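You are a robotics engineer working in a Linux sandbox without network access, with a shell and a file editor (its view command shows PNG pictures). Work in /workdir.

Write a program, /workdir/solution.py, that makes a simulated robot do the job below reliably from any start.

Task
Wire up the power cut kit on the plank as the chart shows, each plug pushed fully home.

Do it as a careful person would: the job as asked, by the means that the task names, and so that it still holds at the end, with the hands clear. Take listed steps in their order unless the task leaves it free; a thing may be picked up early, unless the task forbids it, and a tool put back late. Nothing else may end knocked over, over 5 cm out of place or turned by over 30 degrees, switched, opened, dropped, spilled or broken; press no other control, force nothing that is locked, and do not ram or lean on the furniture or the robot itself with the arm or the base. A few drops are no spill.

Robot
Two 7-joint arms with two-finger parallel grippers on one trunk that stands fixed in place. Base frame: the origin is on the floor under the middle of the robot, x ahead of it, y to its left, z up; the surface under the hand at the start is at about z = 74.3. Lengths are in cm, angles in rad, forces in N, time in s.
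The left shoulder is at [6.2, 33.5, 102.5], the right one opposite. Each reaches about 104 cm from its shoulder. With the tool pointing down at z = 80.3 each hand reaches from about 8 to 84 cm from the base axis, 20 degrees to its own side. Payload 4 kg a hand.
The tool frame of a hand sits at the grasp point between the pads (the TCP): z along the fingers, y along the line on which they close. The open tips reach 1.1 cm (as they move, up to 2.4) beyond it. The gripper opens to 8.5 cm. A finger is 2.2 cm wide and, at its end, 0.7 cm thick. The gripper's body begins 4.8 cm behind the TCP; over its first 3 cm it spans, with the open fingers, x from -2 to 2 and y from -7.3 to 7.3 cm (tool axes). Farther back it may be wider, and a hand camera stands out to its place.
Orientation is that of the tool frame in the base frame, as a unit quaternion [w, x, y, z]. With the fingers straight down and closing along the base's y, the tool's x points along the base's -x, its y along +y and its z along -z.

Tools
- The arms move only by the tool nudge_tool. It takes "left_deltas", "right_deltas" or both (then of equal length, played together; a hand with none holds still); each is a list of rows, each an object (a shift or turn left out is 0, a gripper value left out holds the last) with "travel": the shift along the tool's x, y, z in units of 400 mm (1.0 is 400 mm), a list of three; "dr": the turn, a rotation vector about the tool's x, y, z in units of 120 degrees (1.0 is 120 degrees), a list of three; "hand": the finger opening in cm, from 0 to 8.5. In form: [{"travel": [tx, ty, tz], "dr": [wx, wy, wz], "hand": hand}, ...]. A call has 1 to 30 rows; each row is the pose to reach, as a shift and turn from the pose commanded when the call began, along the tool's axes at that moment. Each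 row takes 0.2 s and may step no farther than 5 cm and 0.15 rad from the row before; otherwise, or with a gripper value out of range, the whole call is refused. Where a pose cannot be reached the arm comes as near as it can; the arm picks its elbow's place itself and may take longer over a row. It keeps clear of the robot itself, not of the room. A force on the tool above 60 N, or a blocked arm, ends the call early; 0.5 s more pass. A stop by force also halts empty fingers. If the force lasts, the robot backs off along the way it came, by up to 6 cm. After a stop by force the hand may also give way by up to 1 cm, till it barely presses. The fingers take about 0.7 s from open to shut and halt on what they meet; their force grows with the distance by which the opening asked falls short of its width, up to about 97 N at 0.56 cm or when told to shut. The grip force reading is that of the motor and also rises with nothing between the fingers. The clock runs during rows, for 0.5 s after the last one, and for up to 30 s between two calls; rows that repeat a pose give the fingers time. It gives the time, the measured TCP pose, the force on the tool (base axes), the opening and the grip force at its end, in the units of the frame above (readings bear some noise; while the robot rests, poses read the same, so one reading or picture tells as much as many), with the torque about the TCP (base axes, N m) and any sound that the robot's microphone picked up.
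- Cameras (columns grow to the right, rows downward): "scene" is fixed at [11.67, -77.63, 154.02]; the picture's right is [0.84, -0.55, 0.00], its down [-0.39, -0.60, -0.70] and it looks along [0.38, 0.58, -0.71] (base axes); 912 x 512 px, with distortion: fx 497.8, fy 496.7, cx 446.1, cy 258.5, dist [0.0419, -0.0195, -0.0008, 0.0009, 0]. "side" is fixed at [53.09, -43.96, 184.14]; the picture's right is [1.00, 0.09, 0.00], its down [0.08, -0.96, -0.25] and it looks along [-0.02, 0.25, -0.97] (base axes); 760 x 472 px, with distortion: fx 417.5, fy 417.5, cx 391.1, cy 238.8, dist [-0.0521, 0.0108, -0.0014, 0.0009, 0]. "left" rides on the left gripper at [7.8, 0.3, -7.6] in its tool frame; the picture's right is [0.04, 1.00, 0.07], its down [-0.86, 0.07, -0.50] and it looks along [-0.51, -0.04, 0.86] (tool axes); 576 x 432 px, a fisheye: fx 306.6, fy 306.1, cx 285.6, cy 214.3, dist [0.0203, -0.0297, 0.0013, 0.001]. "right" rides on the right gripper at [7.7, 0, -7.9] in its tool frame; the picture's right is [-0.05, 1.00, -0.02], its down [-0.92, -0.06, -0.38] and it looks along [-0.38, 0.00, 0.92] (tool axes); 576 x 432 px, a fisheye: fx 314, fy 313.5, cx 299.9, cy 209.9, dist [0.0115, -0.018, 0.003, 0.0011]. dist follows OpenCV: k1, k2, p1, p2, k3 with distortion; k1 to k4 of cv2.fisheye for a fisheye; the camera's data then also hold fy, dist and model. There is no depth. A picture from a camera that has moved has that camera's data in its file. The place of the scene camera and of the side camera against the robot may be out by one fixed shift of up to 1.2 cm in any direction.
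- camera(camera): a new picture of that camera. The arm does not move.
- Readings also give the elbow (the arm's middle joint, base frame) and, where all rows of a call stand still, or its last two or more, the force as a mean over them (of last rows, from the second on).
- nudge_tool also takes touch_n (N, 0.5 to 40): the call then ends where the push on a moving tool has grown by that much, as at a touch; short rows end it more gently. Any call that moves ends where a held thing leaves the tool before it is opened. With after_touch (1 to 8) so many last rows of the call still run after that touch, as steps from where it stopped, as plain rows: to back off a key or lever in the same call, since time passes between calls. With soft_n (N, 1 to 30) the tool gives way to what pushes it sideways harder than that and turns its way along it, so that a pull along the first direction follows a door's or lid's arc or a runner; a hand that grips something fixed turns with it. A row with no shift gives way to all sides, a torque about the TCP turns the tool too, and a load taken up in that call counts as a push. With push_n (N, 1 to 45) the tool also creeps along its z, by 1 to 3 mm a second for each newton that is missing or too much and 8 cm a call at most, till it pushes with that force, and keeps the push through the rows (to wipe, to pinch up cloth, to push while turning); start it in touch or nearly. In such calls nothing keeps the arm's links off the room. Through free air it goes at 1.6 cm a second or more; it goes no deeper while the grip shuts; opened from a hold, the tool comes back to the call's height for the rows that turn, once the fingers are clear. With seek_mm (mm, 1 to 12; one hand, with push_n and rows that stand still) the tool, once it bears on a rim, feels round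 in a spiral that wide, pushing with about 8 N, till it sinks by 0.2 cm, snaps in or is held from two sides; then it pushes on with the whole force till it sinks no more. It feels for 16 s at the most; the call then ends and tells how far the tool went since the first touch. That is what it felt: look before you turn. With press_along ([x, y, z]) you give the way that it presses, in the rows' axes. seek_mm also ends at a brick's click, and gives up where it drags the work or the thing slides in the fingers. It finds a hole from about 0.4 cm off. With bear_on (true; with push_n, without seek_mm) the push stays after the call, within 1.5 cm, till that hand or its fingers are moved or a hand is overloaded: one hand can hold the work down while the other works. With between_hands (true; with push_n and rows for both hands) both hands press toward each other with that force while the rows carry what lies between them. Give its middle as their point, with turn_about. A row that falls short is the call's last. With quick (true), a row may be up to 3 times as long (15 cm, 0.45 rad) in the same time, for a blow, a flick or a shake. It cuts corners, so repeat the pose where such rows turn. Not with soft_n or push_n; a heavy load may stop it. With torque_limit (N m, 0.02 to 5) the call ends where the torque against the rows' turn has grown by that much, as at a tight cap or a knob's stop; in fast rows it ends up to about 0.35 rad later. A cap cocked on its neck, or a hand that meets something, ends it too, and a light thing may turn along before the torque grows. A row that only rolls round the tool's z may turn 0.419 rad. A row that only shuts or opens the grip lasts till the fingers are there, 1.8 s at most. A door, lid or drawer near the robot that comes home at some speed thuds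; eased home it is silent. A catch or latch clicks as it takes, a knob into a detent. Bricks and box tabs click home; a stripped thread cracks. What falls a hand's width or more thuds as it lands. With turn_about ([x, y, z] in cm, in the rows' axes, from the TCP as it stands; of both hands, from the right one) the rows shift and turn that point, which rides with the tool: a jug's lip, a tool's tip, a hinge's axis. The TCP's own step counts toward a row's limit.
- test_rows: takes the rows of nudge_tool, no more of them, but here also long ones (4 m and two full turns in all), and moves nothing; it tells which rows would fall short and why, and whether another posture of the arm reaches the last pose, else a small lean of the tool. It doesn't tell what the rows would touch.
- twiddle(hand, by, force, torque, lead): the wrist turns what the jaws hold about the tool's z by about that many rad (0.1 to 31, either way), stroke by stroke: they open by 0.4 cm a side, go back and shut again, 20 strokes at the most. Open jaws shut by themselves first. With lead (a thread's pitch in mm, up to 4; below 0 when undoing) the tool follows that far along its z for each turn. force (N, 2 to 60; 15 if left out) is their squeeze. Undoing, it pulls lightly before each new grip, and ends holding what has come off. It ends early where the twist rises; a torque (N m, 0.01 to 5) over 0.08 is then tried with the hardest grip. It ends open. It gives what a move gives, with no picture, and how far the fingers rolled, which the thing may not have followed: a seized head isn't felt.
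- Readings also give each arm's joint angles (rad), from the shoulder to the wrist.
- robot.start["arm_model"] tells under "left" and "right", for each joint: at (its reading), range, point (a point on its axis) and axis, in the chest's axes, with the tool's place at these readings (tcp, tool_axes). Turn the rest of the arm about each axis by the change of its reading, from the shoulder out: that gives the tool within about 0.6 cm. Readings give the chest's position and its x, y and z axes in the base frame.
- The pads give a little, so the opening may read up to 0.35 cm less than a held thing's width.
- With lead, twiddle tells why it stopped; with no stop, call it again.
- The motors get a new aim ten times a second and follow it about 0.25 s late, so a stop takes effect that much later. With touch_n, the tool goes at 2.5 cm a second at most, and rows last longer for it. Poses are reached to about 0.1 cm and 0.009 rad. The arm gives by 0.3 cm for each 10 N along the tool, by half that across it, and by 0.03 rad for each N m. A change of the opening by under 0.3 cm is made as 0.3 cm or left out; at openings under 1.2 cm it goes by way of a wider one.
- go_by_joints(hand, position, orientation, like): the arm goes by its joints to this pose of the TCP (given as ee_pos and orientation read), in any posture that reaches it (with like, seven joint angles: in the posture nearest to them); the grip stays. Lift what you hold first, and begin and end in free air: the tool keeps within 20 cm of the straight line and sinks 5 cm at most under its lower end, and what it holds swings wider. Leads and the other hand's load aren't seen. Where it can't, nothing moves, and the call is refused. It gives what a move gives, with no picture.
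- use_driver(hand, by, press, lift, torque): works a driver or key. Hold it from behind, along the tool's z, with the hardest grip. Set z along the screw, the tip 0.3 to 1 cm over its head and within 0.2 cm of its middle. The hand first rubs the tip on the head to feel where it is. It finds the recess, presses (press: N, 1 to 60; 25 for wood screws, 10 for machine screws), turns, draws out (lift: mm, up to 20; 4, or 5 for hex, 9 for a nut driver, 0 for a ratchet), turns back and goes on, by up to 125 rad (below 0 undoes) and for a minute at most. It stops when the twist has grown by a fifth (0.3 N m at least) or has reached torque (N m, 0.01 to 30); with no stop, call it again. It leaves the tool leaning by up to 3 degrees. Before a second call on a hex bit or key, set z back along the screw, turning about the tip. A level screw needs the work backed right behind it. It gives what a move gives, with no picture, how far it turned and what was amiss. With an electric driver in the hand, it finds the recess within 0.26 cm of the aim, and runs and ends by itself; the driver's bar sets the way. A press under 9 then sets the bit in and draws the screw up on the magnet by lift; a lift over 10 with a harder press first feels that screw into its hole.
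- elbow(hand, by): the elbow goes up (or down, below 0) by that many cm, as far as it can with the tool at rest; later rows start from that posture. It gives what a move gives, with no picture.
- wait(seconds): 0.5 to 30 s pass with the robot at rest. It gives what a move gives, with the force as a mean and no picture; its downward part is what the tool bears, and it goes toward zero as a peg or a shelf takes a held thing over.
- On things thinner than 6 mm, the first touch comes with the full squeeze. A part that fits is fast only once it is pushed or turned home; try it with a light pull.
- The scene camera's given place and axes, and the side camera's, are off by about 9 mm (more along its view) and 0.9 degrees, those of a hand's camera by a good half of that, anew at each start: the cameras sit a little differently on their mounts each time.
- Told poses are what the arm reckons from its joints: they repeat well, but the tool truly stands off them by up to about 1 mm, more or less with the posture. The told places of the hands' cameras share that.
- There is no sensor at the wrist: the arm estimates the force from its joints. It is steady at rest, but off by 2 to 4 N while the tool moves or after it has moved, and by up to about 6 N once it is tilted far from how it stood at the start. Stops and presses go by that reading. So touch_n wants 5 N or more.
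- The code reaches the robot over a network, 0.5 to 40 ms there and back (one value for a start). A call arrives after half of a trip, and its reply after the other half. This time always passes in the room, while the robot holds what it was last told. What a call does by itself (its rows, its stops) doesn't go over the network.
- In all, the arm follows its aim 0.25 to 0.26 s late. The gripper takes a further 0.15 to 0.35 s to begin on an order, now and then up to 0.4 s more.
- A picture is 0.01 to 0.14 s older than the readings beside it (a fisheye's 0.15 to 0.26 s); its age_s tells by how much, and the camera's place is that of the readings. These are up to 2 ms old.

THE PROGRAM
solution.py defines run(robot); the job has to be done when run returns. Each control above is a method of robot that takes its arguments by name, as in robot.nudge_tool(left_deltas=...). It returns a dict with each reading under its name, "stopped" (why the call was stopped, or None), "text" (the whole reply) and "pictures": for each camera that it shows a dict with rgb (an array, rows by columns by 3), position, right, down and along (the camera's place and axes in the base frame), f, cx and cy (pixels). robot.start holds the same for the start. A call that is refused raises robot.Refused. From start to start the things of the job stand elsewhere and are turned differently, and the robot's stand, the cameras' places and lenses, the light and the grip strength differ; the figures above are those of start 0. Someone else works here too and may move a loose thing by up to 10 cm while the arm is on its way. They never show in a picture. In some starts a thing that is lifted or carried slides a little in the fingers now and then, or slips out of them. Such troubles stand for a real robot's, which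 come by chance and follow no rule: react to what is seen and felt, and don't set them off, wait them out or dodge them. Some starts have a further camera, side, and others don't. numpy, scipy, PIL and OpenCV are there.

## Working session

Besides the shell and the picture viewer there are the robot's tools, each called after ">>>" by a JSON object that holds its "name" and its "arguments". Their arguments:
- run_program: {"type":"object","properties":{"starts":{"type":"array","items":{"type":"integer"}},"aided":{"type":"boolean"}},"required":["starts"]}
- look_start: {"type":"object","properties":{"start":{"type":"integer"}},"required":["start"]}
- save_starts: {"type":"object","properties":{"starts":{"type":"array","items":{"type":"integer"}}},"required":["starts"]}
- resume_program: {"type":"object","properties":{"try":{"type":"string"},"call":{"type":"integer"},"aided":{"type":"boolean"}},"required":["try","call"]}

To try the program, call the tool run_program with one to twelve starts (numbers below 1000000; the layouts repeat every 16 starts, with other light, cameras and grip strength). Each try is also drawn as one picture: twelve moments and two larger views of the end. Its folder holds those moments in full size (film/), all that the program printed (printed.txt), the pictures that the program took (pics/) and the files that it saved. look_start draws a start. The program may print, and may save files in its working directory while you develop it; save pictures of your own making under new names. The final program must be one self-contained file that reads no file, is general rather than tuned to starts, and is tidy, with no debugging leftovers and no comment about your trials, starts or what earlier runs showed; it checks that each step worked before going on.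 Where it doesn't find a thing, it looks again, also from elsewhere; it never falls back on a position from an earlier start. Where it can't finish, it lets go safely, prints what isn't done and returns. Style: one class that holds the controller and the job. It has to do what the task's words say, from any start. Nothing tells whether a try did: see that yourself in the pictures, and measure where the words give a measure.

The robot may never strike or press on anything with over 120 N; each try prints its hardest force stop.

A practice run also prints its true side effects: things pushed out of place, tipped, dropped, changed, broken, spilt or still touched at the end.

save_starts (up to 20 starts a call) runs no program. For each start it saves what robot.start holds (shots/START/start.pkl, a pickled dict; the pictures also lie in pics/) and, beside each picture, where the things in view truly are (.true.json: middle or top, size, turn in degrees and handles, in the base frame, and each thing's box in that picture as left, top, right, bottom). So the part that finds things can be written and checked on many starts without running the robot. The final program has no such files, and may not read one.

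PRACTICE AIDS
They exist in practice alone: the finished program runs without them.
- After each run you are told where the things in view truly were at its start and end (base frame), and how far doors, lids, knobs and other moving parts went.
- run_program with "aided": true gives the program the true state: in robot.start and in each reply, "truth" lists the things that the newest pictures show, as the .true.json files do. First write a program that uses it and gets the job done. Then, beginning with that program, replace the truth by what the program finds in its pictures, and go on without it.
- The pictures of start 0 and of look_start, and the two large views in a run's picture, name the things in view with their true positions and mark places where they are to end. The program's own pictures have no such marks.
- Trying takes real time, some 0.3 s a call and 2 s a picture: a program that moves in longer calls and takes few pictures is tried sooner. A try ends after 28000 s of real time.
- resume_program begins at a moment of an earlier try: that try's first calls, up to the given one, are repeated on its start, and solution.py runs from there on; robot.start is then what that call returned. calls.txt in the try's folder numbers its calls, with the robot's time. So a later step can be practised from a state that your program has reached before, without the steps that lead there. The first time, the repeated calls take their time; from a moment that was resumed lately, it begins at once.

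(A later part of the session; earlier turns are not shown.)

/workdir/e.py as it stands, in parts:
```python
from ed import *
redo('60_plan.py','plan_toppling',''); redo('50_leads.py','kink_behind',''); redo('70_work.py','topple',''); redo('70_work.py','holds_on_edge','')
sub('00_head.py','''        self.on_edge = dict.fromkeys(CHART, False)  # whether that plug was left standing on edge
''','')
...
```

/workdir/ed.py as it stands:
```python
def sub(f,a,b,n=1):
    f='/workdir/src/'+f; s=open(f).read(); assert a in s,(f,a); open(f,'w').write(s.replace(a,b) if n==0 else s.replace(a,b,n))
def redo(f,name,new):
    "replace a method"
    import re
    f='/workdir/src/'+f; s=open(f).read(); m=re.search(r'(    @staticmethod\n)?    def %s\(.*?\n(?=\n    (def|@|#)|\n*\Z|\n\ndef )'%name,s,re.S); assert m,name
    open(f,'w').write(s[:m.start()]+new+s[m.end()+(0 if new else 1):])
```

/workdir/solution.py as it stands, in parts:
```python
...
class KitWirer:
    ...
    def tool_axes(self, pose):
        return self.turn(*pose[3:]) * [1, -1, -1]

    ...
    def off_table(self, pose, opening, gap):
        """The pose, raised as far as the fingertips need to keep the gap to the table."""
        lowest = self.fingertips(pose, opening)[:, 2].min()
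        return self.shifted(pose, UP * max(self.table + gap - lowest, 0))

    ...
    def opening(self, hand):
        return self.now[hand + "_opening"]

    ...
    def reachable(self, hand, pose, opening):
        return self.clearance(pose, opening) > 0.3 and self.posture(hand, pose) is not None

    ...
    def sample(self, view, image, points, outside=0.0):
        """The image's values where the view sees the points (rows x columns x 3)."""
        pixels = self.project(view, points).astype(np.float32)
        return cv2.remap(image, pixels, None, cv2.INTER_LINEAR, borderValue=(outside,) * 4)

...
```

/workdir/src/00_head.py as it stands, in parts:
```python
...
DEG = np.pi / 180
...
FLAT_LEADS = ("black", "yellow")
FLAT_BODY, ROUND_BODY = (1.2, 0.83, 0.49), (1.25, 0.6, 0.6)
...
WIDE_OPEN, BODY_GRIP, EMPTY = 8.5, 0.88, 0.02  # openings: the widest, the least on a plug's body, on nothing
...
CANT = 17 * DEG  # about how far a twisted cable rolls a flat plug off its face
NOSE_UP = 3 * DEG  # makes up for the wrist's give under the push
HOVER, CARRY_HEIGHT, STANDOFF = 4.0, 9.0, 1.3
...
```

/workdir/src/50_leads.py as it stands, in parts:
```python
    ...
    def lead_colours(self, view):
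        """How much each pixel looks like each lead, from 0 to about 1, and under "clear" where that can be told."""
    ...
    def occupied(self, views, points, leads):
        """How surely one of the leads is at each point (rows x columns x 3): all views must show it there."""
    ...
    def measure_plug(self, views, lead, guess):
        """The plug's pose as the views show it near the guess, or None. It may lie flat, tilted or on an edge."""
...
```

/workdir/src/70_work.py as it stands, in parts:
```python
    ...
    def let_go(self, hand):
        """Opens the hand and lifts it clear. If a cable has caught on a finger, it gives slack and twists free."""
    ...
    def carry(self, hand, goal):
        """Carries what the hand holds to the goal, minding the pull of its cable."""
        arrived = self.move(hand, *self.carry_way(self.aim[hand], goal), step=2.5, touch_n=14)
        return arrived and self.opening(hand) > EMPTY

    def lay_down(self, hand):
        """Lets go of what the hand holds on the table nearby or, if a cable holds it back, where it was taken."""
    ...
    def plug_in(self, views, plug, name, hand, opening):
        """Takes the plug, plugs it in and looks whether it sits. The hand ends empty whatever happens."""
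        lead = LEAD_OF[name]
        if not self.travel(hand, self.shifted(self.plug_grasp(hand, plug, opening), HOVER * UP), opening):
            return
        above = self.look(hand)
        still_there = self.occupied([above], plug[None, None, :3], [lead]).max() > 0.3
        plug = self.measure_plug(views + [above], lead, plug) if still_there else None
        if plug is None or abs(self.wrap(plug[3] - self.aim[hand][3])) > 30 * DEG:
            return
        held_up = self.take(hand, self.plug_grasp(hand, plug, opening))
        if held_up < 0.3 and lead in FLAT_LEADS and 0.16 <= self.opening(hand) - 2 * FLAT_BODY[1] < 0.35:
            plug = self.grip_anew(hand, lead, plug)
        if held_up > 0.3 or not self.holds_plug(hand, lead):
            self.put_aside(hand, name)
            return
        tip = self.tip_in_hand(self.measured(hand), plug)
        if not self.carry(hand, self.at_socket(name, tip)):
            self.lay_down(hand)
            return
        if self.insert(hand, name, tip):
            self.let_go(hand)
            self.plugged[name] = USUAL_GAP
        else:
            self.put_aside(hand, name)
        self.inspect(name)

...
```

```bash
cd /workdir && cat src/50_leads.py
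```

```text
    # ------------------------------------------------------------- seeing the leads

    def hand_mask(self, view):
        """Where the hand's own fingers, or the lens's rim, hide the room."""
        rows, columns = np.indices(view["rgb"].shape[:2])
        mask = (np.hypot(columns - view["cx"], rows - view["cy"]) > 0.93 * view["f"]).astype(np.uint8)
        pose, half = view["hand_pose"], view["opening"] / 2
        tip = self.finger_reach(view["opening"])
        links = ((1.2, half - 0.05, half + 0.9, 4, -0.1), (1.6, half, half + 2.6, 6, 1.6), (2.1, 0, half + 3.6, 8, 3.6))
        for side, (x, inner, outer, back, front) in product((-1, 1), links):
            box = self.grid([-x, x], side * np.linspace(inner, outer, 4), [tip - back, tip - front])
            pixels = self.project(view, pose[:3] + box @ self.tool_axes(pose).T)
            cv2.fillConvexPoly(mask, cv2.convexHull(pixels[pixels[:, 0] > -999].round().astype(np.int32)), 1)
        return mask > 0

    @staticmethod
    def finger_reach(opening):
        """How far the fingertips reach beyond the TCP."""
        return FINGER_REACH - 1.3 * (opening / WIDE_OPEN) ** 2.8

    def table_mask(self, view):
        """Where the view shows the table in front of the plank."""
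        mask = np.zeros(view["rgb"].shape[:2], np.uint8)
        tile = self.grid([0, 1], [0, 1], [0]) * [(PLANK_FRONT - TABLE_FRONT) / 7, 5, 0]
        corners = self.grid(TABLE_FRONT + tile[-1, 0] * np.arange(7), np.arange(-TABLE_SIDE, TABLE_SIDE, 5), [0])
        for pixels in self.project(view, self.to_base(corners[:, None] + tile)):
            if pixels.min() > -999:
                cv2.fillConvexPoly(mask, cv2.convexHull(pixels.round().astype(np.int32)), 1)
        return mask > 0

    def against_table(self, view):
        """The picture's colours as multiples of the bare table's colour nearby."""
        rgb = cv2.GaussianBlur(view["rgb"].astype(np.float32), (0, 0), 0.6) + 1
        table = self.table_mask(view) & ~self.hand_mask(view)
        white = np.median(rgb[table] if table.any() else rgb.reshape(-1, 3), 0)
        ratio = rgb / white
        for least in (0.55, 0.85):
            bare = (table & (ratio.min(2) > least) & (ratio.min(2) > 0.85 * ratio.max(2))).astype(np.float32)
            share = cv2.blur(bare, (71, 71))[..., None] + 0.01
            ratio = rgb * share / (cv2.blur(rgb * bare[..., None], (71, 71)) + 0.01 * white)
        return ratio

    def lead_colours(self, view):
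        """How much each pixel looks like each lead, from 0 to about 1, and under "clear" where that can be told."""
        if "leads" not in view:
            hue, saturation, value = cv2.split(cv2.cvtColor(self.against_table(view), cv2.COLOR_RGB2HSV))
            chroma = saturation * value - 0.06
            leads = {lead: np.clip(chroma / strength, 0, 1) * (np.abs(self.wrap((hue - tint) * DEG)) < width * DEG)
                     for lead, (tint, width, strength) in LEAD_TINTS.items()}
            leads["black"] = np.clip(np.log(0.8 / value) / 0.7, 0, 1.5) * np.clip((0.4 - saturation) / 0.12, 0, 1)
            leads["clear"] = (self.table_mask(view) & ~self.hand_mask(view)).astype(np.float32)
            view["leads"] = leads
        return view["leads"]

    def map_leads(self, views, height=0.6):
        """Top views of the table, one for each lead, with rows along the kit's x and columns along its y."""
        x, y = np.meshgrid(np.arange(TABLE_FRONT - 3, 2, CELL), np.arange(-TABLE_SIDE, TABLE_SIDE, CELL), indexing="ij")
        points = self.to_base(np.stack([x, y, 0 * x + height], -1))
        sums, total = dict.fromkeys(CHART, 0), np.full(x.shape, 1e-7)
        for view in views:
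            colours = self.lead_colours(view)
            seen = self.sample(view, np.dstack([colours[name] for name in (*CHART, "clear")]), points)
            weight = seen[..., -1] * (30 / np.linalg.norm(points - view["place"], axis=2)) ** 12
            total = total + weight
            for index, lead in enumerate(CHART):
                sums[lead] = sums[lead] + weight * np.minimum(seen[..., index], 1)
        return {lead: (sums[lead] / total).astype(np.float32) for lead in CHART}

    def on_map(self, top_view, points):
        """The top view's values under the points (rows x columns x 3)."""
        cells = (self.to_kit(points)[..., 1::-1] - [-TABLE_SIDE, TABLE_FRONT - 3]) / CELL
        return cv2.remap(top_view, cells.astype(np.float32), None, cv2.INTER_LINEAR)

    def best_matches(self, top_view, zones, least, apart):
        """Where a pattern of weighted zones fits the top view: (match, x, y, heading), the best first."""
        x, y = np.meshgrid(*[CELL * np.arange(-25, 26)] * 2, indexing="ij")
        best, headings, found = np.zeros_like(top_view), np.zeros(top_view.shape), []
        for heading in np.arange(-180, 180, 7.5) * DEG:
            ahead, aside = x * np.cos(heading) + y * np.sin(heading), np.abs(y * np.cos(heading) - x * np.sin(heading))
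            pattern = 0
            for back, front, inner, outer, weight in zones:
                inside = np.minimum(np.minimum(ahead - back, front - ahead), np.minimum(aside - inner, outer - aside))
                zone = np.clip(inside / CELL + 0.5, 0, 1)
                pattern = pattern + weight * zone / zone.sum()
            match = cv2.filter2D(top_view, -1, pattern.astype(np.float32), borderType=cv2.BORDER_CONSTANT)
            headings[match > best], best = heading, np.maximum(match, best)
        while best.max() > least and len(found) < 30:
            row, column = np.unravel_index(best.argmax(), best.shape)
            place = self.to_base([TABLE_FRONT - 3 + row * CELL, -TABLE_SIDE + column * CELL, 0])
            found.append((float(best.max()), *place[:2], headings[row, column] + self.kit_heading))
            cv2.circle(best, (int(column), int(row)), int(apart / CELL), 0, -1)
        return found

    def find_plugs(self, top_view, lead):
        """This lead's ends on its top view as (match, pose). A plug matches by about 1, a bare cable by less."""
        length, width, height = self.body(lead)
        beyond = 2.5 if lead == "black" else length + 0.35
        zones = [(0.1 - length, length - 0.1, -1, width - 0.05, 0.6),  # the body
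                 (0.1 - length, length - 0.1, 0.3, width - 0.05, 0.5),  # its flanks
                 (-3.0, -1.5, -1, 0.2, 0.3),  # the cable
                 (-2.6, -1.6, 0.5, width + 0.3, -0.25),  # beside the cable
                 (-length, length, width + 0.3, width + 0.6, -0.3),  # beside the body
                 (beyond, beyond + 1, -1, 0.4, -0.45)]  # ahead of it
        plugs = []
        for match, x, y, heading in self.best_matches(top_view, zones, 0.3, 1.0):
            pose = np.array([x, y, self.table + height, heading, 0, 0])
            offsets = [np.abs((pose - other)[:3] @ self.turn(other[3])) for _, other in plugs]
            if not any(ahead < 2.6 and aside < 1.6 * width for ahead, aside, _ in offsets):
                plugs.append((match, pose))
        return plugs

    def trace(self, top_view, plug):
        """Poses along the cable behind a plug on its top view, 1 cm apart, each heading toward the plug."""
        poses, bends = [np.r_[plug[:3] - 2 * self.turn(plug[3])[:, 0], plug[3], 0, 0]], np.linspace(-0.8, 0.8, 21)
        while len(poses) < 40:
            headings = poses[-1][3] + bends
            ways = np.c_[np.cos(headings), np.sin(headings), 0 * bends]
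            colour = self.on_map(top_view, poses[-1][:3] - np.linspace(0.5, 2, 9)[:, None, None] * ways).mean(0)
            best = np.argmax(colour * (1 - 0.6 * bends ** 2))
            if colour[best] < 0.15:
                break
            poses.append(np.r_[poses[-1][:3] - ways[best], headings[best], 0, 0])
        return [self.at_height(pose, CABLE / 2) for pose in poses]

    def occupied(self, views, points, leads):
        """How surely one of the leads is at each point (rows x columns x 3): all views must show it there."""
        seen = [np.full(points.shape[:2], np.nan)]
        for view in views:
            colours = self.lead_colours(view)
            shown = np.where(colours["clear"] > 0, np.max([colours[lead] for lead in leads], 0), np.float32("nan"))
            seen.append(self.sample(view, shown, points, np.nan))
        return np.nan_to_num(np.fmin.reduce(seen))

    @staticmethod
    def body(lead):
        """Half the length, width and height of the body of this lead's plugs."""
        return np.array(FLAT_BODY if lead in FLAT_LEADS else ROUND_BODY)

    def width(self, lead, plug):
        """The width of the plug's body as it lies."""
        return 2 * np.abs(self.turn(0, 0, plug[5])[1]) @ self.body(lead)

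    def resting(self, lead, plug):
        """The plug's pose with its body down on the table."""
        return self.at_height(plug, np.abs(self.plug_axes(plug)[2]) @ self.body(lead))

    def body_edges(self, view, lead, pose, reach):
        """Points on the body's outline, their outward ways in the view, the edges there, and how many were sought."""
        half, axes = self.body(lead), self.plug_axes(pose)
        corners = (self.grid(*[[-1, 1]] * 3)[:, None] * (half - 0.11 * (1 - np.eye(3)))).reshape(-1, 3)
        pixels = self.project(view, pose[:3] + corners @ axes.T)
        ring = cv2.convexHull(pixels.astype(np.float32), returnPoints=False).ravel()
        ring = np.r_[ring, ring[0]]
        sides = np.diff(pixels[ring], axis=0)
        run = np.r_[0, np.cumsum(np.linalg.norm(sides, axis=1) + 1e-6)]
        stops = (np.arange(OUTLINE) + 0.5) / OUTLINE * run[-1]
        points = np.column_stack([np.interp(stops, run, corners[ring, axis]) for axis in range(3)])
        outward = (sides[:, ::-1] * [1, -1] / np.diff(run)[:, None])[np.searchsorted(run, stops) - 1]

        sight = (view["place"] - pose[:3]) @ axes
        depth = np.linspace(-1.5, 1.5, 13)
        ahead, aside, up = np.moveaxis(points[:, None] + depth[:, None] * sight / np.linalg.norm(sight), -1, 0)
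        boot = (ahead < 0.2 - half[0]) & (np.hypot(aside, up) < 0.45)
        tip = (ahead > half[0] - 0.2) & (np.abs(aside) < half[1] - 0.2) & (np.abs(up) < 0.33) & (depth > 0)

        steps = np.arange(-reach - 1, reach + 1.1, 0.25)
        lines = self.project(view, pose[:3] + points @ axes.T)[:, None] + steps[:, None] * outward[:, None]
        colour, clear = (cv2.remap(self.lead_colours(view)[name], lines.astype(np.float32), None, cv2.INTER_CUBIC)
                         for name in (lead, "clear"))
        drop = (colour[:, :-8] - colour[:, 8:]) * (colour[:, :-8] > 0.5)
        best = (drop * (1 - 0.3 * (steps[4:-4] / reach) ** 2)).argmax(1)
        each = np.arange(OUTLINE)
        wanted = ~(boot | tip).any(1) & (clear[:, 0] > 0.5)
        found = wanted & (drop[each, best] > 0.2) & (best > 0) & (best < drop.shape[1] - 1)
        return points[found], outward[found], lines[each, best + 4][found], wanted.sum()

    def fit_plug(self, views, lead, pose, level=False):
        """The plug's pose that fits its outline in the views, and the share of the outline that was seen.

        With level, the plug keeps the height, pitch and roll of the pose."""
        start = state = np.r_[pose, 1.0, 0.4]  # then the plug's size, and how far edges bleed outward in pixels
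        free = 0.01 if level else 1
        slack = np.array([1, 1, 0.5 * free, 0.5, 0.2 * free, 0.3 * free, 0.02, 0.2])
        corners = self.grid(*[[-1, 1]] * 3) * self.body(lead)

        def misses(trial):
            axes = self.plug_axes(trial) * trial[6]
            return np.concatenate([((self.project(view, trial[:3] + points @ axes.T) - edges) * outward).sum(1)
                                   for view, (points, outward, edges, _) in zip(views, outlines)]) + trial[7]

        def residuals(trial):
            sunk = self.table - trial[2] - corners @ self.plug_axes(trial)[2]
            return np.r_[misses(trial), (trial - start) / slack, np.tile(np.maximum(8 * sunk, 0), 8)]

        for reach in (8, 6, 4, 3, 3):
            outlines = [self.body_edges(view, lead, state[:6], reach) for view in views]
            state = least_squares(residuals, state, loss="cauchy", f_scale=reach / 3, x_scale=slack, max_nfev=6).x
        wanted = max(sum(outline[3] for outline in outlines), OUTLINE / 2)
        return state[:6], np.exp(-misses(state) ** 2 / 2).sum() / wanted

    def measure_plug(self, views, lead, guess):
        """The plug's pose as the views show it near the guess, or None. It may lie flat, tilted or on an edge."""
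        lying = self.resting(lead, np.r_[guess[:4], 0, 0])
        ahead = np.r_[self.turn(guess[3])[:, 0], 0, 0, 0]
        fits = [self.fit_plug(views, lead, lying + shift * ahead, level=True) for shift in (-0.4, 0.4)]
        lying = max(fits, key=lambda fit: fit[1])[0]

        tilted, share = self.fit_plug(views, lead, lying)
        tilted[5] = 0
        lift = tilted[2] - self.resting(lead, tilted)[2]
        if abs(tilted[4]) > 3.5 * DEG or lift > 0.3:
            fits.append((tilted if lift > 0.2 else self.resting(lead, tilted), share - 0.02))

        roll = (90 if lead in FLAT_LEADS else 45) * DEG
        on_edge, share = self.fit_plug(views, lead, self.resting(lead, np.r_[lying[:5], roll]))
        if abs(on_edge[5] - roll) < 25 * DEG and on_edge[2] > self.resting(lead, on_edge)[2] - 0.3:
            fits.append((np.r_[on_edge[:5], roll], share - 0.09))

        plug, share = max(fits, key=lambda fit: fit[1])
        beyond = np.outer([1, -1], np.linspace(1.6, 2.8, 5))[..., None] * self.plug_axes(plug)[:, 0]
        cable_ahead, cable_behind = self.occupied(views, plug[:3] + beyond, [lead]).mean(1)
        if cable_ahead > cable_behind + 0.2:
            plug[3:5] = plug[3] + np.pi, -plug[4]
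        return plug if share > 0.45 else None
```

```bash
cd /workdir && cat src/60_plan.py src/final.py src/devrun.py src/exp_tip.py ed.py
```

```text
    # ------------------------------------------------------------------ planning

    def survey(self, distance, stations):
        """Maps the leads on the table anew, from this far before the kit and these places to either side."""
        self.views = []
        for hand in sorted(HANDS, key=lambda hand: -self.apart(self.aim[hand], self.rest_pose(hand))):
            for along in np.array(stations) * (1 if hand == "left" else -1):
                self.views += self.look_from(hand, (-distance, along, 36), (-14, along, 0), 0, 0.8, -0.8)
        self.maps = self.map_leads(self.views)
        self.ends = [end for lead in CHART for end in self.loose_ends(lead)]
        for lead in CHART:
            if (plugs := self.clear_ends(lead)) and not self.begun(lead):
                self.pointing[lead] = np.mean([np.sin(pose[3] - self.kit_heading) for _, pose, _ in plugs])

    def begun(self, lead):
        return any(name in self.plugged for name in CHART[lead])

    def clear_ends(self, lead):
        return [end for end in self.ends if end[0] >= PLUG_MATCH and end[2] in CHART[lead]]

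    def tried(self, lead, pose, radius):
        """How often the lead has been taken near there without getting plugged in."""
        return sum(self.apart(pose, place) < radius for place in self.setbacks[lead])

    def loose_ends(self, lead):
        """The ends of the lead that are still to be plugged in: (match, pose, name of its socket)."""
        names = [name for name in CHART[lead] if name not in self.plugged]
        taken = [self.socket[name] for name in CHART[lead] if name in self.plugged]
        ends = []
        for match, pose in self.find_plugs(self.maps[lead], lead) if names else ():
            if match < PLUG_MATCH:
                over_the_edge = self.to_kit(pose[:3] + 3 * self.turn(pose[3])[:, 0])[0] < TABLE_FRONT
                match = min(match + 0.3 * over_the_edge, PLUG_MATCH - 0.01)
                match -= sum(self.apart(pose, place) < 8 for place in taken)
                if lead not in self.left_at or self.apart(pose, self.left_at[lead]) > 7:
                    match -= 0.3 * self.tried(lead, pose, 3)
            if match > HOPELESS:
                ends.append((match, pose))
        ends = sorted(ends, key=lambda end: -end[0])[:len(names)]
        # The end from which the cable bends to the left belongs in the left socket, or the lead would loop.
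        ends.sort(key=lambda end: end[1][3] - self.trace(self.maps[lead], end[1])[:30][-1][3])
        return [(*end, name) for end, name in zip(ends, names)]

    def crowding(self, views, pose, opening, width):
        """How surely the fingers would meet a lead on their way down and in to a thing of that width.

        The black lead is left to touch, because contact shadows look just like it."""
        blur = 0.035 * min((np.linalg.norm(view["place"] - pose[:3]) for view in views), default=0)
        points = self.fingertips(pose, opening + 0.2, width + blur) + np.outer([0.15, 0.6], UP)[:, None]
        return np.sort(self.occupied(views, points, LEAD_TINTS).ravel())[-6:].mean()

    def carry_way(self, start, goal):
        """A way for a held lead: up, to a lane before the kit, along it while turning, and down."""
        ends = [self.at_height(pose, CARRY_HEIGHT) for pose in (start, goal)]
        for lane in min(self.to_kit(goal[:3])[0], -10) - np.array([0, 4, 8]):
            way = [ends[0], *(self.shifted(end, [lane - self.to_kit(end[:3])[0], 0, 0]) for end in ends), ends[1]]
            if self.free_way(way[1:3], 3):
                break
        return way + [goal]

    def at_socket(self, name, tip, place=(-STANDOFF, 0, 0)):
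        """The hand pose that brings the held plug's tip (in the tool frame) to this place from the socket's mouth."""
        pose = np.r_[self.socket[name], self.kit_heading, LEAN + NOSE_UP, 0]
        pose[:3] -= self.tool_axes(pose) @ tip
        return self.shifted(pose, place)

    def plug_grasp(self, hand, plug, opening, cant=0.0):
        """The hand pose that takes the plug for plugging it in."""
        pose = np.r_[plug[:3] + self.turn(*plug[3:5], cant) @ GRASP_OFFSET, plug[3], LEAN + plug[4], cant]
        return self.unwound(hand, self.off_table(pose, opening, 0 if cant else 0.09))

    def tip_in_hand(self, pose, plug):
        return (plug[:3] + TIP_LENGTH * self.turn(*plug[3:5])[:, 0] - pose[:3]) @ self.tool_axes(pose) * [1, 0, 1]

    def plan_plugging(self, views, plug, name):
        """The hand and the opening with which the plug can be taken as it lies and plugged in, or None."""
        width = self.width(LEAD_OF[name], plug)
        for hand in self.nearest_hands(self.socket[name]):
            grasp = self.plug_grasp(hand, plug, width)
            way = [grasp, *self.carry_way(grasp, self.at_socket(name, self.tip_in_hand(grasp, plug)))]
            if abs(grasp[3] - self.kit_heading - self.pointing[LEAD_OF[name]]) > np.pi:
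                continue  # turning the plug this way round would loop its lead
            if self.clearance(grasp, width + 1) > 0.3 and all(self.posture(hand, pose) is not None for pose in way):
                for opening in (width + 1.0, width + 0.5):
                    if self.crowding(views, grasp, opening, width) < CROWDED:
                        return hand, opening
        return None

    def free_spot(self, name, thing, length):
        """The pose in which to lay down the plug, or the cable this length behind it, so that the plug lies free."""
        lead = LEAD_OF[name]
        heading = self.wrap(thing[3] - self.kit_heading, self.pointing[lead])
        swing = np.clip(heading, -1.2, 1.2) - heading
        spots = self.to_base(self.grid(np.arange(-22, -10), np.arange(-45, 46), [thing[2] - self.table]))
        plugs = spots + length * self.turn(thing[3] + swing)[:, 0]
        bare = np.max([self.maps[other] - 0.3 * (other == "black") for other in CHART], 0) < 0.3
        room = self.on_map(CELL * cv2.distanceTransform(bare.astype(np.uint8), cv2.DIST_L2, 5), plugs[None])[0]
        backward = np.maximum((thing[:3] - spots) @ self.turn(thing[3])[:, 0], 0)
        merit = (np.minimum(room, 4.5) - 0.1 * self.apart(spots, thing) - 0.15 * backward
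                 - 0.04 * self.apart(plugs, self.socket[name]) - 0.02 * (self.to_kit(plugs)[:, 0] + 15) ** 2)
        for other in self.plugged.keys() & CHART[lead]:
            merit -= np.maximum(self.apart(spots, self.socket[other]) + length - LEAD_REACH, 0)
        for place in self.setbacks[lead][4:][-4:]:
            merit -= 0.1 * np.maximum(7 - self.apart(plugs, place), 0)
        return np.r_[spots[merit.argmax()], thing[3] + swing, 0, 0]

    def holds(self, views, plug, lead, whole):
        """Where a lead's end can be pinched, the best first: (pose, length to the plug, opening, gap to the table).

        That is the plug's body if it was seen whole, alone or with what lies beside it, and its cable."""
        holds = []
        if whole:
            width, left = self.width(lead, plug), np.r_[self.turn(plug[3])[:, 1], 0, 0, 0]
            holds += [(0, plug, 0, width, 0.1), (1, plug, 0, width, 0.5)]
            holds += [(5, plug + aside * left, 0, width + 2, 0.1) for aside in (-0.9, 0.9)]
        for length, pose in enumerate(self.trace(self.maps[lead], plug)[1:16], 3):
            near = self.grid([0], np.linspace(-0.5, 0.5, 9), np.arange(0, 2.5, 0.2)) @ self.turn(pose[3]).T
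            if self.occupied(views, pose[:3] + near[None], [lead]).max() > 0.25:
                holds.append((0.5 * length, pose, length, 0.7, -0.05))

        def cost(hold):
            least, thing, _, width, gap = hold
            upright = np.r_[thing[:2], self.table + gap + FINGER_REACH, thing[3], 0, 0]
            return least + 10 * self.crowding(views, upright, width + 0.9, width) + 3 * self.tried(lead, thing, 0.8)

        return [(thing, length, width + 0.9, gap) for _, thing, length, width, gap in sorted(holds, key=cost)]

    def plan_shift(self, views, plug, name, whole):
        """How to move an awkward end of a lead: the hand, the grasp, the opening and where to let go; or None."""
        for thing, length, opening, gap in self.holds(views, plug, LEAD_OF[name], whole):
            spot = self.free_spot(name, thing, length)
            swing = spot[3] - thing[3]
            slants = np.array([0, 9] if length else [0, 9, 18, 27]) * DEG
            for slant, hand, back in product(slants, self.nearest_hands(thing), (0, np.pi)):
                heading = thing[3] + back - self.kit_heading
                grasp = np.r_[thing[:2], self.table, thing[3] + back, slant * np.cos(heading), -slant * np.sin(heading)]
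                grasp[:3] -= (FINGER_REACH - 0.2) * self.tool_axes(grasp)[:, 2]
                grasp = self.unwound(hand, self.off_table(grasp, opening, min(gap, 0) if slant else gap))
                goal = np.r_[spot[:3] + self.turn(swing) @ (grasp - thing)[:3] + 0.3 * UP, grasp[3] + swing, grasp[4:]]
                if self.reachable(hand, grasp, opening) and self.reachable(hand, goal, opening):
                    self.setbacks[LEAD_OF[name]].append(thing)
                    return hand, grasp, opening, goal
        return None

    def folds(self, plug, lead):
        """Poses between the two strands of a lead whose plugs lie together, those with the most room first."""
        top_view, widths, folds = self.maps[lead], np.arange(1.6, 7, 0.1), []
        parted = any(match > PLUG_MATCH and self.apart(end, plug) > 3 for match, end in self.find_plugs(top_view, lead))
        if parted or self.begun(lead) or self.on_the_brink(lead, plug):
            return []
        for strand, side in product(self.trace(top_view, plug)[4:15], (1, -1)):
            across = strand[:3] + np.outer(side * widths, self.turn(strand[3])[:, 1])
            colour = self.on_map(top_view, across[None])[0]
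            if colour.max() > max(0.25, 2 * colour[0]):
                folds.append(np.r_[(strand[:3] + across[colour.argmax()]) / 2, strand[3:]])
        return sorted(folds, key=lambda fold: max(self.on_map(top_view, self.fingertips(fold, 0.5)[None]).mean(), 0.02))

    def plan_spreading(self, plug, lead):
        """The hand and the pose that put the shut fingers into the fold of a lead, or None."""
        for fold, hand, back in product(self.folds(plug, lead), self.nearest_hands(plug), (0, np.pi)):
            pose = self.unwound(hand, self.off_table(fold + [0, 0, 0, back, 0, 0], 0, 0))
            if not self.tried(lead, fold, 1) and self.reachable(hand, pose, SPREAD):
                self.setbacks[lead].append(fold)
                return hand, pose
        return None

    def on_the_brink(self, lead, end):
        """Whether the end lies by the table's edge, with no socket to keep its lead from falling."""
        x, y, _ = self.to_kit(end[:3])
        return min(x - TABLE_FRONT, TABLE_SIDE - abs(y)) < BRINK and not self.begun(lead)

    def would_bury(self, lead):
        """About how many loose plugs the lead would hang over or fence in, once it is plugged in.

        They count more under the black lead, which is hard to see and to keep the fingers off."""
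        left, right = (SOCKETS[name] for name in CHART[lead])
        others = [self.to_kit(pose[:3]) for _, pose, name in self.ends if LEAD_OF[name] != lead]
        count = sum(np.clip((x + 22) / 10, 0, 1.5) for x, y, _ in others if right - 3 < y < left + 3)
        return count * (1.5 if lead == "black" else 1)

    def too_soon(self, lead, end):
        """Whether the end is only to be moved off the brink for now, because its lead would bury others."""
        return self.on_the_brink(lead, end) and self.would_bury(lead) > 1.5 and len(self.setbacks[lead]) < 2

    def leading_end(self, end):
        """The end itself or, if its lead would cross itself on the way to the socket, the lead's other end."""
        lead = LEAD_OF[end[2]]
        ends = self.clear_ends(lead)
        if len(ends) < 2 or self.too_soon(lead, end[1]) or len(self.setbacks[lead]) > 3:
            return end
        return ends[int(self.pointing[lead] > 0)]

    def next_end(self):
        """The loose end that is best dealt with next: (match, pose, name of its socket), or None."""
        def cost(end):
            match, first, name = self.leading_end(end)
            pose, lead = end[1], LEAD_OF[name]
            out = -self.to_kit(pose[:3])[0]
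            urgent = self.on_the_brink(lead, pose) and self.tried(lead, pose, 8) < 3
            awkward = match < PLUG_MATCH or self.plan_plugging(self.views, first, name) is None
            at_risk = not 9 < out < 23
            hidden = any(self.sightings[other] == 0 for other in CHART[lead])
            return (2 * self.would_bury(lead) + awkward + (0.03 - urgent) * out - 1.5 * at_risk - 8 * self.begun(lead)
                    + 4 * hidden + 0.8 * self.tried(lead, pose, 1.5) + max(len(self.setbacks[lead]) - 4, 0))

        return self.leading_end(min(self.ends, key=cost)) if self.ends else None


def run(robot):
    KitWirer(robot).run()

import pickle, time
np.set_printoptions(precision=2,suppress=True,linewidth=200)
SABOTAGE=False
class Dev(KitWirer):
    def __init__(k,robot):
        k.LOG=open('log.txt','w'); k.D={'start':{a:b for a,b in robot.start.items()},'ev':[]}; k.S=[]; k.T=[]; k.name=None; k.nok=0
        super().__init__(robot)
    def log(k,*a): print(*a,file=k.LOG,flush=True)
    def kp(k,p): return np.r_[k.to_kit(p[:3]),(p[3]-k.kit_heading)/DEG,p[4:]/DEG] if k.kit_origin is not None else p
    def call(k,c,**kw):
        r=super().call(c,**kw); h=kw.get('hand') or ('left' if 'left_deltas' in kw else 'right'); st=r.get('stopped') or ''; hd=r.get('heard') or ''
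        if c=='camera': k.T=[t for t in r.get('truth',[]) if t['name'].endswith('plug')]
        if c not in('wait','camera') or hd:
            k.log('  ',c[:5],h[0],k.kp(k.measured(h)),k.force(h),k.opening(h),k.now['clock'],kw.get('push_n',''),st[:90],hd,'SHORT' if 'out of reach' in r.get('text','') else '','J',np.round(k.now[h+'_joint angles'],1))
            if 'out of reach' in r.get('text','') and kw.get('push_n'): k.S.append('[short]')
            if st and 'as was asked' not in st and not kw.get('seek_mm'): k.S.append('' if 'no way' in st else '[blk]' if 'blocked' in st and kw.get('push_n') else '[STOP %s]'%st[8:80])
        if hd and hd!='snap': k.S.append('[%s]'%hd)
        return r
    def look(k,c):
        v=super().look(c); v['truth']=k.T; v['jpg']=cv2.imencode('.webp',v['rgb'],[cv2.IMWRITE_WEBP_QUALITY,98])[1]; k.V=getattr(k,'V',[])[-1:]+[v]; return v
    def ev(k,kind,views,*a): k.D['ev'].append((kind,[{x:y for x,y in v.items() if x not in('rgb','leads')} for v in views],*a))
    def survey(k,*a):
        super().survey(*a); k.ev('survey',k.views,dict(k.plugged))
        if a[0]!=12: k.S.append(' again')
    def work_on(k,m,e,n):
        k.name=n; k.log('=====',len([1 for x in k.D['ev'] if x[0]=='survey'])-1,n,round(m,2),k.kp(e)); k.S.append(' '+n.replace(' ','')[:5]+':'); super().work_on(m,e,n)
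    def measure_plug(k,V,lead,g):
        p=super().measure_plug(V,lead,g); t=k.near(g,lead); k.ev('close',V,lead,g,p)
        k.log('FIT',len(V),None if p is None else k.kp(p),'true',None if t is None else k.kp(t))
        if p is None: k.S.append('nofit,')
        return p
    def plan_shift(k,V,p,n,w):
        r=super().plan_shift(V,p,n,w); k.ev('shift',V,n,p,w,r); k.log('SHIFT',r and (r[0],k.kp(r[1]),r[2],k.kp(r[3]))); k.S.append('(%s)'%k.why(V,p,n,w) if r else 'noplan,'); return r
    def why(k,V,p,n,whole):
        w=k.width(LEAD_OF[n],p); g=k.plug_grasp('left',p,w)
        return 'brink' if k.on_the_brink(LEAD_OF[n],p) else '-' if not whole else 'edge' if p[5]>1 else 'tilt' if abs(p[4])>60*DEG else 'kit' if k.clearance(g,w+1)<.3 else 'crowd' if k.crowding(V,g,w+.5,w)>=CROWDED else 'reach' if not k.plan_plugging(V,p,n) else 'tried'
    def take(k,h,g):
        r=super().take(h,g); k.log('TAKE',round(r,2),k.opening(h))
        if r>.2 or k.opening(h)<.1 and k.S[-1]!='(spread)': k.S.append('take%.1f/%.1f,'%(r,k.opening(h)))
        return r
    def grip_anew(k,h,l,p):
        a=k.opening(h); r=super().grip_anew(h,l,p); k.S.append('anew%.2f>%.2f,'%(a,k.opening(h))); return r
    def spread(k,h,p):
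        k.S.append('(spread)'); k.log('SPREAD',k.kp(p)); k.ev('shift',[],None,p,0,(h,p,0,p+np.r_[2*k.turn(p[3])[:,0],0,0,0])); super().spread(h,p)
    def put_aside(k,h,n):
        k.S.append('aside%.2f,'%k.opening(h)); super().put_aside(h,n)
    def carry(k,h,g):
        r=super().carry(h,g)
        if not r: k.S.append('carryX(%s),'%(k.now['stopped'] or '')[30:44])
        return r
    def rock(k,h,n,tip,push,a):
        super().rock(h,n,tip,push,a); k.log('ROCK',push,k.tip_place(h,n,tip)); k.S.append('.' if a==2 else '%d'%(push//9-2+(push>40)))
    def insert(k,h,n,tip):
        if 'truth' in k.robot.start:
            v=k.look(h); t=k.near(k.aim[h],LEAD_OF[n]); k.ev('held',[v],n,tip)
            if t is not None: k.log('HELD',n,'tip err',(t[:3]+TIP_LENGTH*k.turn(k.kit_heading,t[4])[:,0]-k.socket[n])@k.turn(k.kit_heading)-k.tip_place(h,n,tip),k.kp(t)[3:5])
        k.nok+=1
        if SABOTAGE and k.nok==1:
            k.S.append('<over edge>'); p=k.at_height(k.aim[h],9); p[4]=0; p=k.shifted(p,[-8,0,0]); q=k.shifted(p,[-40-k.to_kit(p[:3])[0],0,0]); k.move(h,p,q,k.at_height(q,4),step=2.5,touch_n=12); k.grip(h,5); k.move(h,k.at_height(q,16)); k.grip(h,0); return False
        if SABOTAGE and k.nok==6:
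            k.S.append('<drop>'); k.grip(h,4); k.settle(h); k.grip(h,0); return False
        r=super().insert(h,n,tip); k.S.append('' if r else 'FAIL,')
        if SABOTAGE and r and k.nok in(3,4,8):
            k.S.append('<half>'); d=k.tip_place(h,n,tip)[0]
            for i in range(20):
                k.move(h,k.shifted(k.aim[h],[-.12,0,-.025]))
                if k.tip_place(h,n,tip)[0]<d-.45: break
            k.aim[h]=k.measured(h); k.relax(h,np.zeros(3))
        return r
    def near(k,p,lead):
        T=[t for t in k.T if t['name'].startswith(lead)]
        if not T: return None
        t=min(T,key=lambda t:np.linalg.norm(np.array(t['centre'])-p[:3])); return np.r_[t['centre'],(t['yaw']+90)*DEG,(t['tilt']-90)*DEG,0]
    def press_again(k,n,g):
        k.S.append('AGAIN%.2f,'%g); super().press_again(n,g)
    def seat_gap(k,n):
        g=super().seat_gap(n); t=k.near(k.socket[n],LEAD_OF[n]); k.ev('seat',k.V,n,g)
        if g is None and n in k.plugged: k.S.append('GONE,')
        k.log('SEAT',n,g and round(g,2),None if t is None else (t[:3]-k.socket[n])@k.turn(k.kit_heading)); return g
    def wire_up(k):
        if k.robot.start['clock']>0:
            k.plugged=dict.fromkeys(DONE,0.)
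            for i in range(NRES):
                if len(k.plugged)==len(DONE): k.work_on(*k.find_end())
            return
        if SABOTAGE:
            for n in SOCKETS: k.seat_gap(n)
        super().wire_up()
ROUNDS=45; DONE=['PHONES']; NRES=6
def run(robot):
    if robot.start['clock']>0: robot.start['pictures']={c:robot.camera(camera=c)['pictures'][c] for c in ('left','right','scene')}
    t0=time.time(); k=Dev(robot)
    try: k.run()
    finally:
        k.D['state']={a:getattr(k,a,None) for a in ('kit_heading','table','kit_origin','mount_error','socket','sightings')}
        pickle.dump(k.D,open('data.pkl','wb')); print(''.join(k.S),round(time.time()-t0))
def wire_up(k):
    lead='yellow'; n='PHONES'; h=k.nearest_hands(k.to_base([-15,-10,0]))[0]
    for i in range(5):
        k.survey(12,(12,36)); k.work_on(*[e for e in k.loose_ends(lead) if e[2]==n][0])
        if k.plugged: break
    def see(tag):
        k.survey(12,(12,36)); m,e,nm=k.loose_ends(lead)[0]; V=k.close_views(e,nm); p=k.measure_plug(V,lead,e)
        k.S.append(' %s>%s'%(tag,'none' if p is None else 'EDGE' if p[5]>1 else 'flat')); return e if p is None else p
    def take(p):
        g=k.unwound(h,k.off_table(np.r_[p[:4],0,0],2.6)); k.travel(h,k.shifted(g,4*UP),2.6); k.settle(h); k.take(h,g)
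    def pose(x,y,z,hd,roll): return np.r_[k.to_base([x,y,z]),k.kit_heading+hd*DEG,0,roll*DEG]
    def down(x,y,hd,r):
        k.move(h,pose(x,y,9,hd,r),k.off_table(pose(x,y,0,hd,r),2,.8),step=2,touch_n=10); k.let_go(h)
    def stretch(hd,r):
        k.move(h,k.at_height(k.aim[h],10),pose(-16,-12,10,hd,0),pose(-20,-20,10,hd,r),step=2,touch_n=12)
        k.move(h,pose(-29,-32,10,hd,r),step=.25,touch_n=6); k.S.append(' taut%.0f/%.0fN'%(k.apart(k.aim[h],k.socket[n]),np.linalg.norm(k.force(h))))
        k.move(h,pose(-18,-14,10,hd,r),step=2,touch_n=14)
    p=see('start')
    for variants in (('tip','over','over-','str'),('tip-','str','str-')):
        for i in range(2):
            if p[5]>1: break
            take(p); stretch(40,80*(1-2*i)); down(-17,-12,40,45*(1-2*i)); p=see('kink')
        for v in variants:
            if p[5]<1: break
            take(p); s=-1 if v[-1]=='-' else 1
            if v[:3]=='str': stretch(-120,45*s); down(-18,-14,-120,45*s)
            else:
                k.move(h,k.at_height(k.aim[h],10),pose(-16,-12,11,20,0),pose(-16,-12,11,20,(85 if v[0]=='o' else 45)*s),step=2,touch_n=14); down(-16,-12,20,45*s)
            p=see(v)
Dev.wire_up=wire_up
def sub(f,a,b,n=1):
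    f='/workdir/src/'+f; s=open(f).read(); assert a in s,(f,a); open(f,'w').write(s.replace(a,b) if n==0 else s.replace(a,b,n))
def redo(f,name,new):
    "replace a method"
    import re
    f='/workdir/src/'+f; s=open(f).read(); m=re.search(r'(    @staticmethod\n)?    def %s\(.*?\n(?=\n    (def|@|#)|\n*\Z|\n\ndef )'%name,s,re.S); assert m,name
    open(f,'w').write(s[:m.start()]+new+s[m.end()+(0 if new else 1):])
```

```bash
cd /workdir && tail -45 solution.py; ls runs | tail -20; cat runs/048*/printed.txt; diff <(cat src/[0-9]*.py) <(head -n $(cat src/[0-9]*.py | wc -l) solution.py)
```

```text
                    break

    def run(self):
        if self.locate_kit():
            self.wire_up()
        else:
            print("The kit and its sockets were not found.")
        for hand in HANDS:
            self.park(hand)
        for name in SOCKETS:
            if self.plugged.get(name, np.inf) > SEAT_GAP:
                print(f"Not done: the {LEAD_OF[name]} lead is not home in the socket {name}.")

np.set_printoptions(precision=1,suppress=True,linewidth=200)
def run(robot):
    robot.start['pictures']={c:robot.camera(camera=c)['pictures'][c] for c in HANDS}
    k=KitWirer(robot); k.kit_origin=np.array(KIT[0]); k.kit_heading=KIT[1]; k.table=KIT[0][2]; h=HAND; ims=[]; name=NAME; LEAD=LEAD_OF[name]
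    k.socket={n:k.to_base([0,y,4.75]) for n,y in SOCKETS.items()}
    def tr():
        v=k.look(h); return v,min([t for t in k.now['truth'] if t['name']==LEAD+' plug'],key=lambda t:t['centre'][2])
    def peek():
        v,t=tr(); print(np.array(t['foot_top_z'])-k.table,end='')
    def see(p):
        V=k.close_views(p,name); k.look(V[-1]['camera'])
        t=min([t for t in k.now['truth'] if t['name']==LEAD+' plug'],key=lambda t:t['centre'][2])
        hd=k.find_plugs(k.map_leads(V)[LEAD],LEAD); hd=min(hd,key=lambda e:k.apart(e[1],np.array(t['centre']))-e[0])[1][3]
        p=np.r_[t['centre'],hd,0,0]
        F=sorted([k.fit_plug(V,LEAD,p+[0,0,0,0,0,r*DEG]) for r in (-45,0,45,90)],key=lambda f:-f[1]); p=F[0][0]
        print(' plug',k.to_kit(p[:3]),round(k.wrap(p[3]-k.kit_heading)/DEG),np.array(t['foot_top_z'])-k.table,t['tilt'],[(round(f[0][5]/DEG),round(float(f[1]),2)) for f in F[:1]])
        v=k.look_from(h,(-12,Y,32),(-14,Y,0),0,.8,-.8)[0]; ims.append(v['rgb'][70:350,90:510,::-1]); cv2.imwrite('exp.png',np.vstack([np.hstack((ims+[0*ims[0]]*3)[i:i+4]) for i in range(0,len(ims),4)]))
        return p
    def do(p,lean,roll,yaw,back):
        print((lean,roll,yaw,back),end=' ')
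        p[3]=k.wrap(p[3])
        def at(c,hd,l,r,gap):
            q=np.r_[c[:2],k.table-3,hd,l*DEG,r*DEG]; q[:3]-=1.8*k.tool_axes(q)[:,2]; return k.off_table(q,2,gap)
        g=at(p,p[3],0,0,.1)
        k.travel(h,k.shifted(g,HOVER*UP),2.8); k.settle(h); k.take(h,g); print('open',k.opening(h),end=' ')
        c=p[:3]-back*k.turn(p[3])[:,0]; q=at(c,p[3]+yaw*DEG,lean,roll,.2)
        print(k.reachable(h,q,3),k.carry(h,q),k.now[h+'_elbow'],end=' '); peek(); k.let_go(h); return see(np.r_[c,q[3],0,0])
    p=see(np.r_[k.to_base(AT[:3]),AT[3]*DEG+k.kit_heading,0,0])
    for a in PLAN:
        p=do(p,*a)
        if abs(np.sin(p[5]))<.3: break
KIT=([65.2,-12.7,74.33],-0.153); HAND='right'; NAME='phone dock'; AT=(-12.3,14.6,.8,65); Y=5; PLAN=[(30,-45,55,3),(30,-45,30,3)]
040_start2
040_start5
041_start0
042_start0
043_start0
044_start0
045_start0
046_start116
046_start119
046_start120
046_start121
046_start122
046_start132
046_start135
046_start54
047_start2
047_start4
047_start6
047_start7
048_start0
 plug [-12.1  14.4   0.9] 77 [-0.   1.7] 90 [(89, 0.9)]
(30, -45, 55, 3) open 0.96 True True [41.99, -40.8, 122.79] [0.5 3.8] plug [-10.6  12.    0.6] 99 [-0.2  1.6] 79 [(-3, 0.82)]
```

```bash
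cd /workdir && cp -r src src_v5pre && cat > e5.py <<'EOF'
from ed import *
sub('00_head.py','''NOSE_UP = 3 * DEG''','''TIPPINGS = np.array([(0, 0, 45), (55, 30, -45), (-55, 30, 45), (0, 0, -45)]) * DEG  # the hand's swing, lean and roll
NOSE_UP = 3 * DEG''')
redo('70_work.py','put_at','''    def tipped(self, hand, lead, goal):
        """A pose by the goal that tips a flat plug, held on edge, onto its face. Each try takes another one."""
        fingers = goal[:3] + 1.8 * self.tool_axes(goal)[:, 2]
        may_lean = np.cos(goal[3] - self.kit_heading) > 0
        for swing, lean, roll in np.roll(TIPPINGS, -len(self.setbacks[lead]), 0):
            pose = np.r_[fingers[:2], self.table - 3, goal[3] + swing, lean, roll]
            pose[:3] -= 1.8 * self.tool_axes(pose)[:, 2]
            pose = self.off_table(pose, 2, 0.2 if lean else 1.0)
            if (may_lean or not lean) and self.reachable(hand, pose, 3):
                return pose
        return goal

    def put_at(self, hand, lead, goal):
        """Lays the held lead down at the goal."""
        if self.opening(hand) > BODY_GRIP:
            self.left_at[lead] = goal
        if lead in FLAT_LEADS and abs(self.opening(hand) - 2 * FLAT_BODY[2]) < 0.2:
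            goal = self.tipped(hand, lead, goal)
        if self.opening(hand) > EMPTY and not self.carry(hand, goal) and self.aim[hand][2] > goal[2] + 1.5:
            self.lay_down(hand)
        else:
            self.let_go(hand)
''')
sub('70_work.py','''        still_there = self.occupied([above], plug[None, None, :3], [lead]).max() > 0.3
        plug = self.measure_plug(views + [above], lead, plug) if still_there else None
''','''        plug = None if self.gone(above, lead, plug) else self.measure_plug(views + [above], lead, plug)
''')
sub('50_leads.py','''    @staticmethod
    def body(lead):''','''    def gone(self, view, lead, plug):
        """Whether the view shows the plug's place, and no plug there."""
        colours = self.lead_colours(view)
        colour, clear = (self.sample(view, colours[name], plug[None, None, :3]).item() for name in (lead, "clear"))
        return clear > 0.99 and colour < 0.3

    @staticmethod
    def body(lead):''')
EOF
python3 e5.py && cat src/[0-9]*.py src/devrun.py > solution.py && python3 -c "import solution" && awk 'length>120 {print FILENAME": "FNR}' src/[0-9]*.py; cat sec.sh; cat runs/046*/printed.txt; cat runs/047*/printed.txt
```

```text
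#!/bin/bash
# sec.sh run round [grep]
awk -v n=$2 '/^=====/{p=($2==n)} p' runs/$1/log.txt | sed -E 's/ +/ /g; s/stopped in row [0-9]+ \([a-z]+ hand\): //; s/nudge //' | sed -E "s, J .*,," | cut -c1-150 | grep -E "${3:-.}"
 RADIO:(brink) bluel:0. LAMP2:0. PHONE:0. phone:(kit)take0.4/0.2,carryX( the force on ),[pop]GONE, green:0. LAMP1:0. PHONE:(spread) phone:(kit) PHONE:(kit)take0.3/0.1, PHONE:0. phone:0. solar:0. PANEL:0. RADIO:(topple) RADIO:0. radio:(reach) radio:0. 1947
 PHONE:0. RADIO:(brink) phone:01. green:01. LAMP1:01. bluel:01. LAMP2:01. PANEL:01. solar:01. radio:0. RADIO:0.AGAIN0.16,0123 1488
 RADIO:(brink) bluel:0. LAMP2:01. phone:0. PHONE:0. green:0. LAMP1:01. PANEL:(crowd) PANEL:01. solar:(kit) solar:01. radio:0. RADIO:0. 1571
 solar:0. PANEL:0. radio:0. RADIO:(crowd) RADIO:0. bluel:0. LAMP2:(crowd) LAMP2:0. phone:0. PHONE:01[blk]2[blk]3FAIL,aside1.60, PHONE:01. LAMP1:(kit) green:0. LAMP1:0.AGAIN0.05,012[STOP in row 13 (right hand): the force on the tool passed its limit at 60 N (]3AGAIN0.14,012[blk]3AGAIN0.34,0123 1907
 solar:(kit) PANEL:0. solar:0. radio:0. RADIO:0. bluel:0. LAMP2:01.AGAIN0.46,01[blk]2[blk]3 phone:0. PHONE:0. green:(spread) LAMP1:take0.3/1.1,0. green:0. 1519
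 RADIO:(brink) bluel:0. LAMP2:0. PHONE:0. phone:0. LAMP1:0. green:0. solar:0. PANEL:0. RADIO:0.AGAIN0.66,0123 radio:(reach) radio:0. 1552
 PHONE:0. RADIO:(brink) phone:(reach) phone:[STOP in row 1 (left hand): the held thing left the tool; the commanded pose i]take0.8/0.0,aside0.00, phone:(reach)[STOP in row 1 (left hand): the force on the tool passed its limit at 60 N (th]take0.8/0.0, phone:(reach) phone:anew1.89>1.65,01[blk]2[blk]3FAIL,aside1.59, phone:aside0.97, phone:(topple) phone:01[blk]2[blk]3FAIL,aside0.97,carryX(: the force on), phone:(topple) bluel:0. LAMP2:0. phone:(topple) again phone:(-)carryX(the force on t), phone:(topple) green:0. LAMP1:0. again phone:(-)carryX(the force on t), again phone:(-)carryX(: the force on), solar:0. PANEL:0. radio:(crowd) radio:0. RADIO:0. again phone:nofit,noplan, again phone:nofit,(-)take1.0/0.2,carryX( the force on ), again phone:noplan, again phone:noplan, again phone:(-)take0.3/0.3,[pop]GONE,AGAIN0.30,01[blk]2[blk]3 PHONE:(kit) PHONE:0.AGAIN0.14,012[STOP in row 11 (left hand): the force on the tool passed its limit at 62 N (t]3 again phone:(-)take0.3/0.2,carryX(the force on t), phone:(topple) again phone:(-)carryX(the force on t), again phone:(-)[pop]GONE, again PHONE:(edge) again PHONE:(topple) again PHONE:(-) again phone:(topple) phone:0.AGAIN0.18,0123 again PHONE:(edge) PHONE:(topple) PHONE:(tried) PHONE:0.AGAIN0.12,012[STOP in row 12 (left hand): the force on the tool passed its limit at 61 N (t]3 4427
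Not done: the black lead is not home in the socket radio.
 bluel:(kit)take0.2/1.2, phone:0. PHONE:0[blk]. solar:0. PANEL:0. RADIO:0. radio:(edge) radio:(topple) radio:(topple) radio:(topple) radio:aside1.01, radio:(topple) radio:(topple) radio:(topple) radio:(topple) radio:(topple) radio:(topple) radio:(topple) radio:(topple) radio:nofit,(-)take0.4/0.0, green:(spread) green:0. LAMP1:0. bluel:(reach) bluel:01. LAMP2:0. radio:nofit,(-)take0.3/0.0, radio:nofit,(-)take0.4/0.0, radio:nofit,(-)take0.3/1.0, radio:(topple) radio:(topple) radio:(topple) radio:(edge)take0.3/0.1,carryX(), radio:(topple) radio:aside1.01, radio:(topple) radio:nofit,(-)take0.4/0.0, radio:aside1.01, radio:(topple) radio:(topple) radio:(edge) radio:(topple) radio:nofit, radio:(tried) radio:aside1.01, 3502
 010. (reach) OK!
 OK!
 (edge)[thud] (topple) (topple)[thud] nofit,(-) (topple) nofit,(-)take0.3/0.2, (topple)[thud] nofit,(-)take1.0/0.0, nofit,noplan, nofit,noplan, nofit,(-)take1.0/0.0, nofit,(-)take1.0/0.0, nofit,(-)take1.5/0.3,[STOP in row 1 (right hand): the held thing left the tool; the commanded pose ]carryX( the held thin), nofit,(-)take1.6/0.1,carryX(: the force on), (kit) (topple) (reach) nofit,(-)take-0.0/0.1, OK!
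 OK!
 1686
 01. OK!
 OK!
 OK!
 (topple) (crowd) anew1.89>1.68,OK!
 (topple) OK!
 OK!
 OK!
 OK!
 OK!
 OK!
 OK[STOP in row 3 (left hand): the arm was blocked; the commanded pose is now the][STOP in row 3 (left hand): the arm was blocked (upper arm on something outsid][STOP in row 5 (left hand): the arm was blocked (upper arm on something outsid][STOP in row 3 (left hand): the arm was blocked (upper arm on something outsid]!
 OK!
 OK!
 OK!
 OK!
 anew1.89>1.72,OKtake0.2/1.8,!
 OKtake0.3/1.7,!
 OK
 OKtake0.4/1.6,!
 take0.2/1.7,OK
 1976
 0. OK!
 OK!
 (kit) (topple) (tried)take0.3/0.6, OK!
 OK!
  (tried)take0.3/0.2,  (tried)take0.3/0.2,  (tried)take0.3/0.2,  (tried)take0.2/0.2,  (tried)take0.3/0.2,  (tried)take0.3/0.2,  (tried)take0.3/0.2,  (tried)take0.3/0.2, 1540
 0. OK!
 (crowd) OK[thud]!
 (crowd) OK
 (tried) OK!
 OK!
 (crowd) OK
 (tried) OK
 (tried) OK
 (tried) OK!
 OK
 (tried) OK!
 anew1.85>1.72,OK
 (tried) take0.2/1.7,OK!
 OKtake0.2/1.6,!
 1696
```

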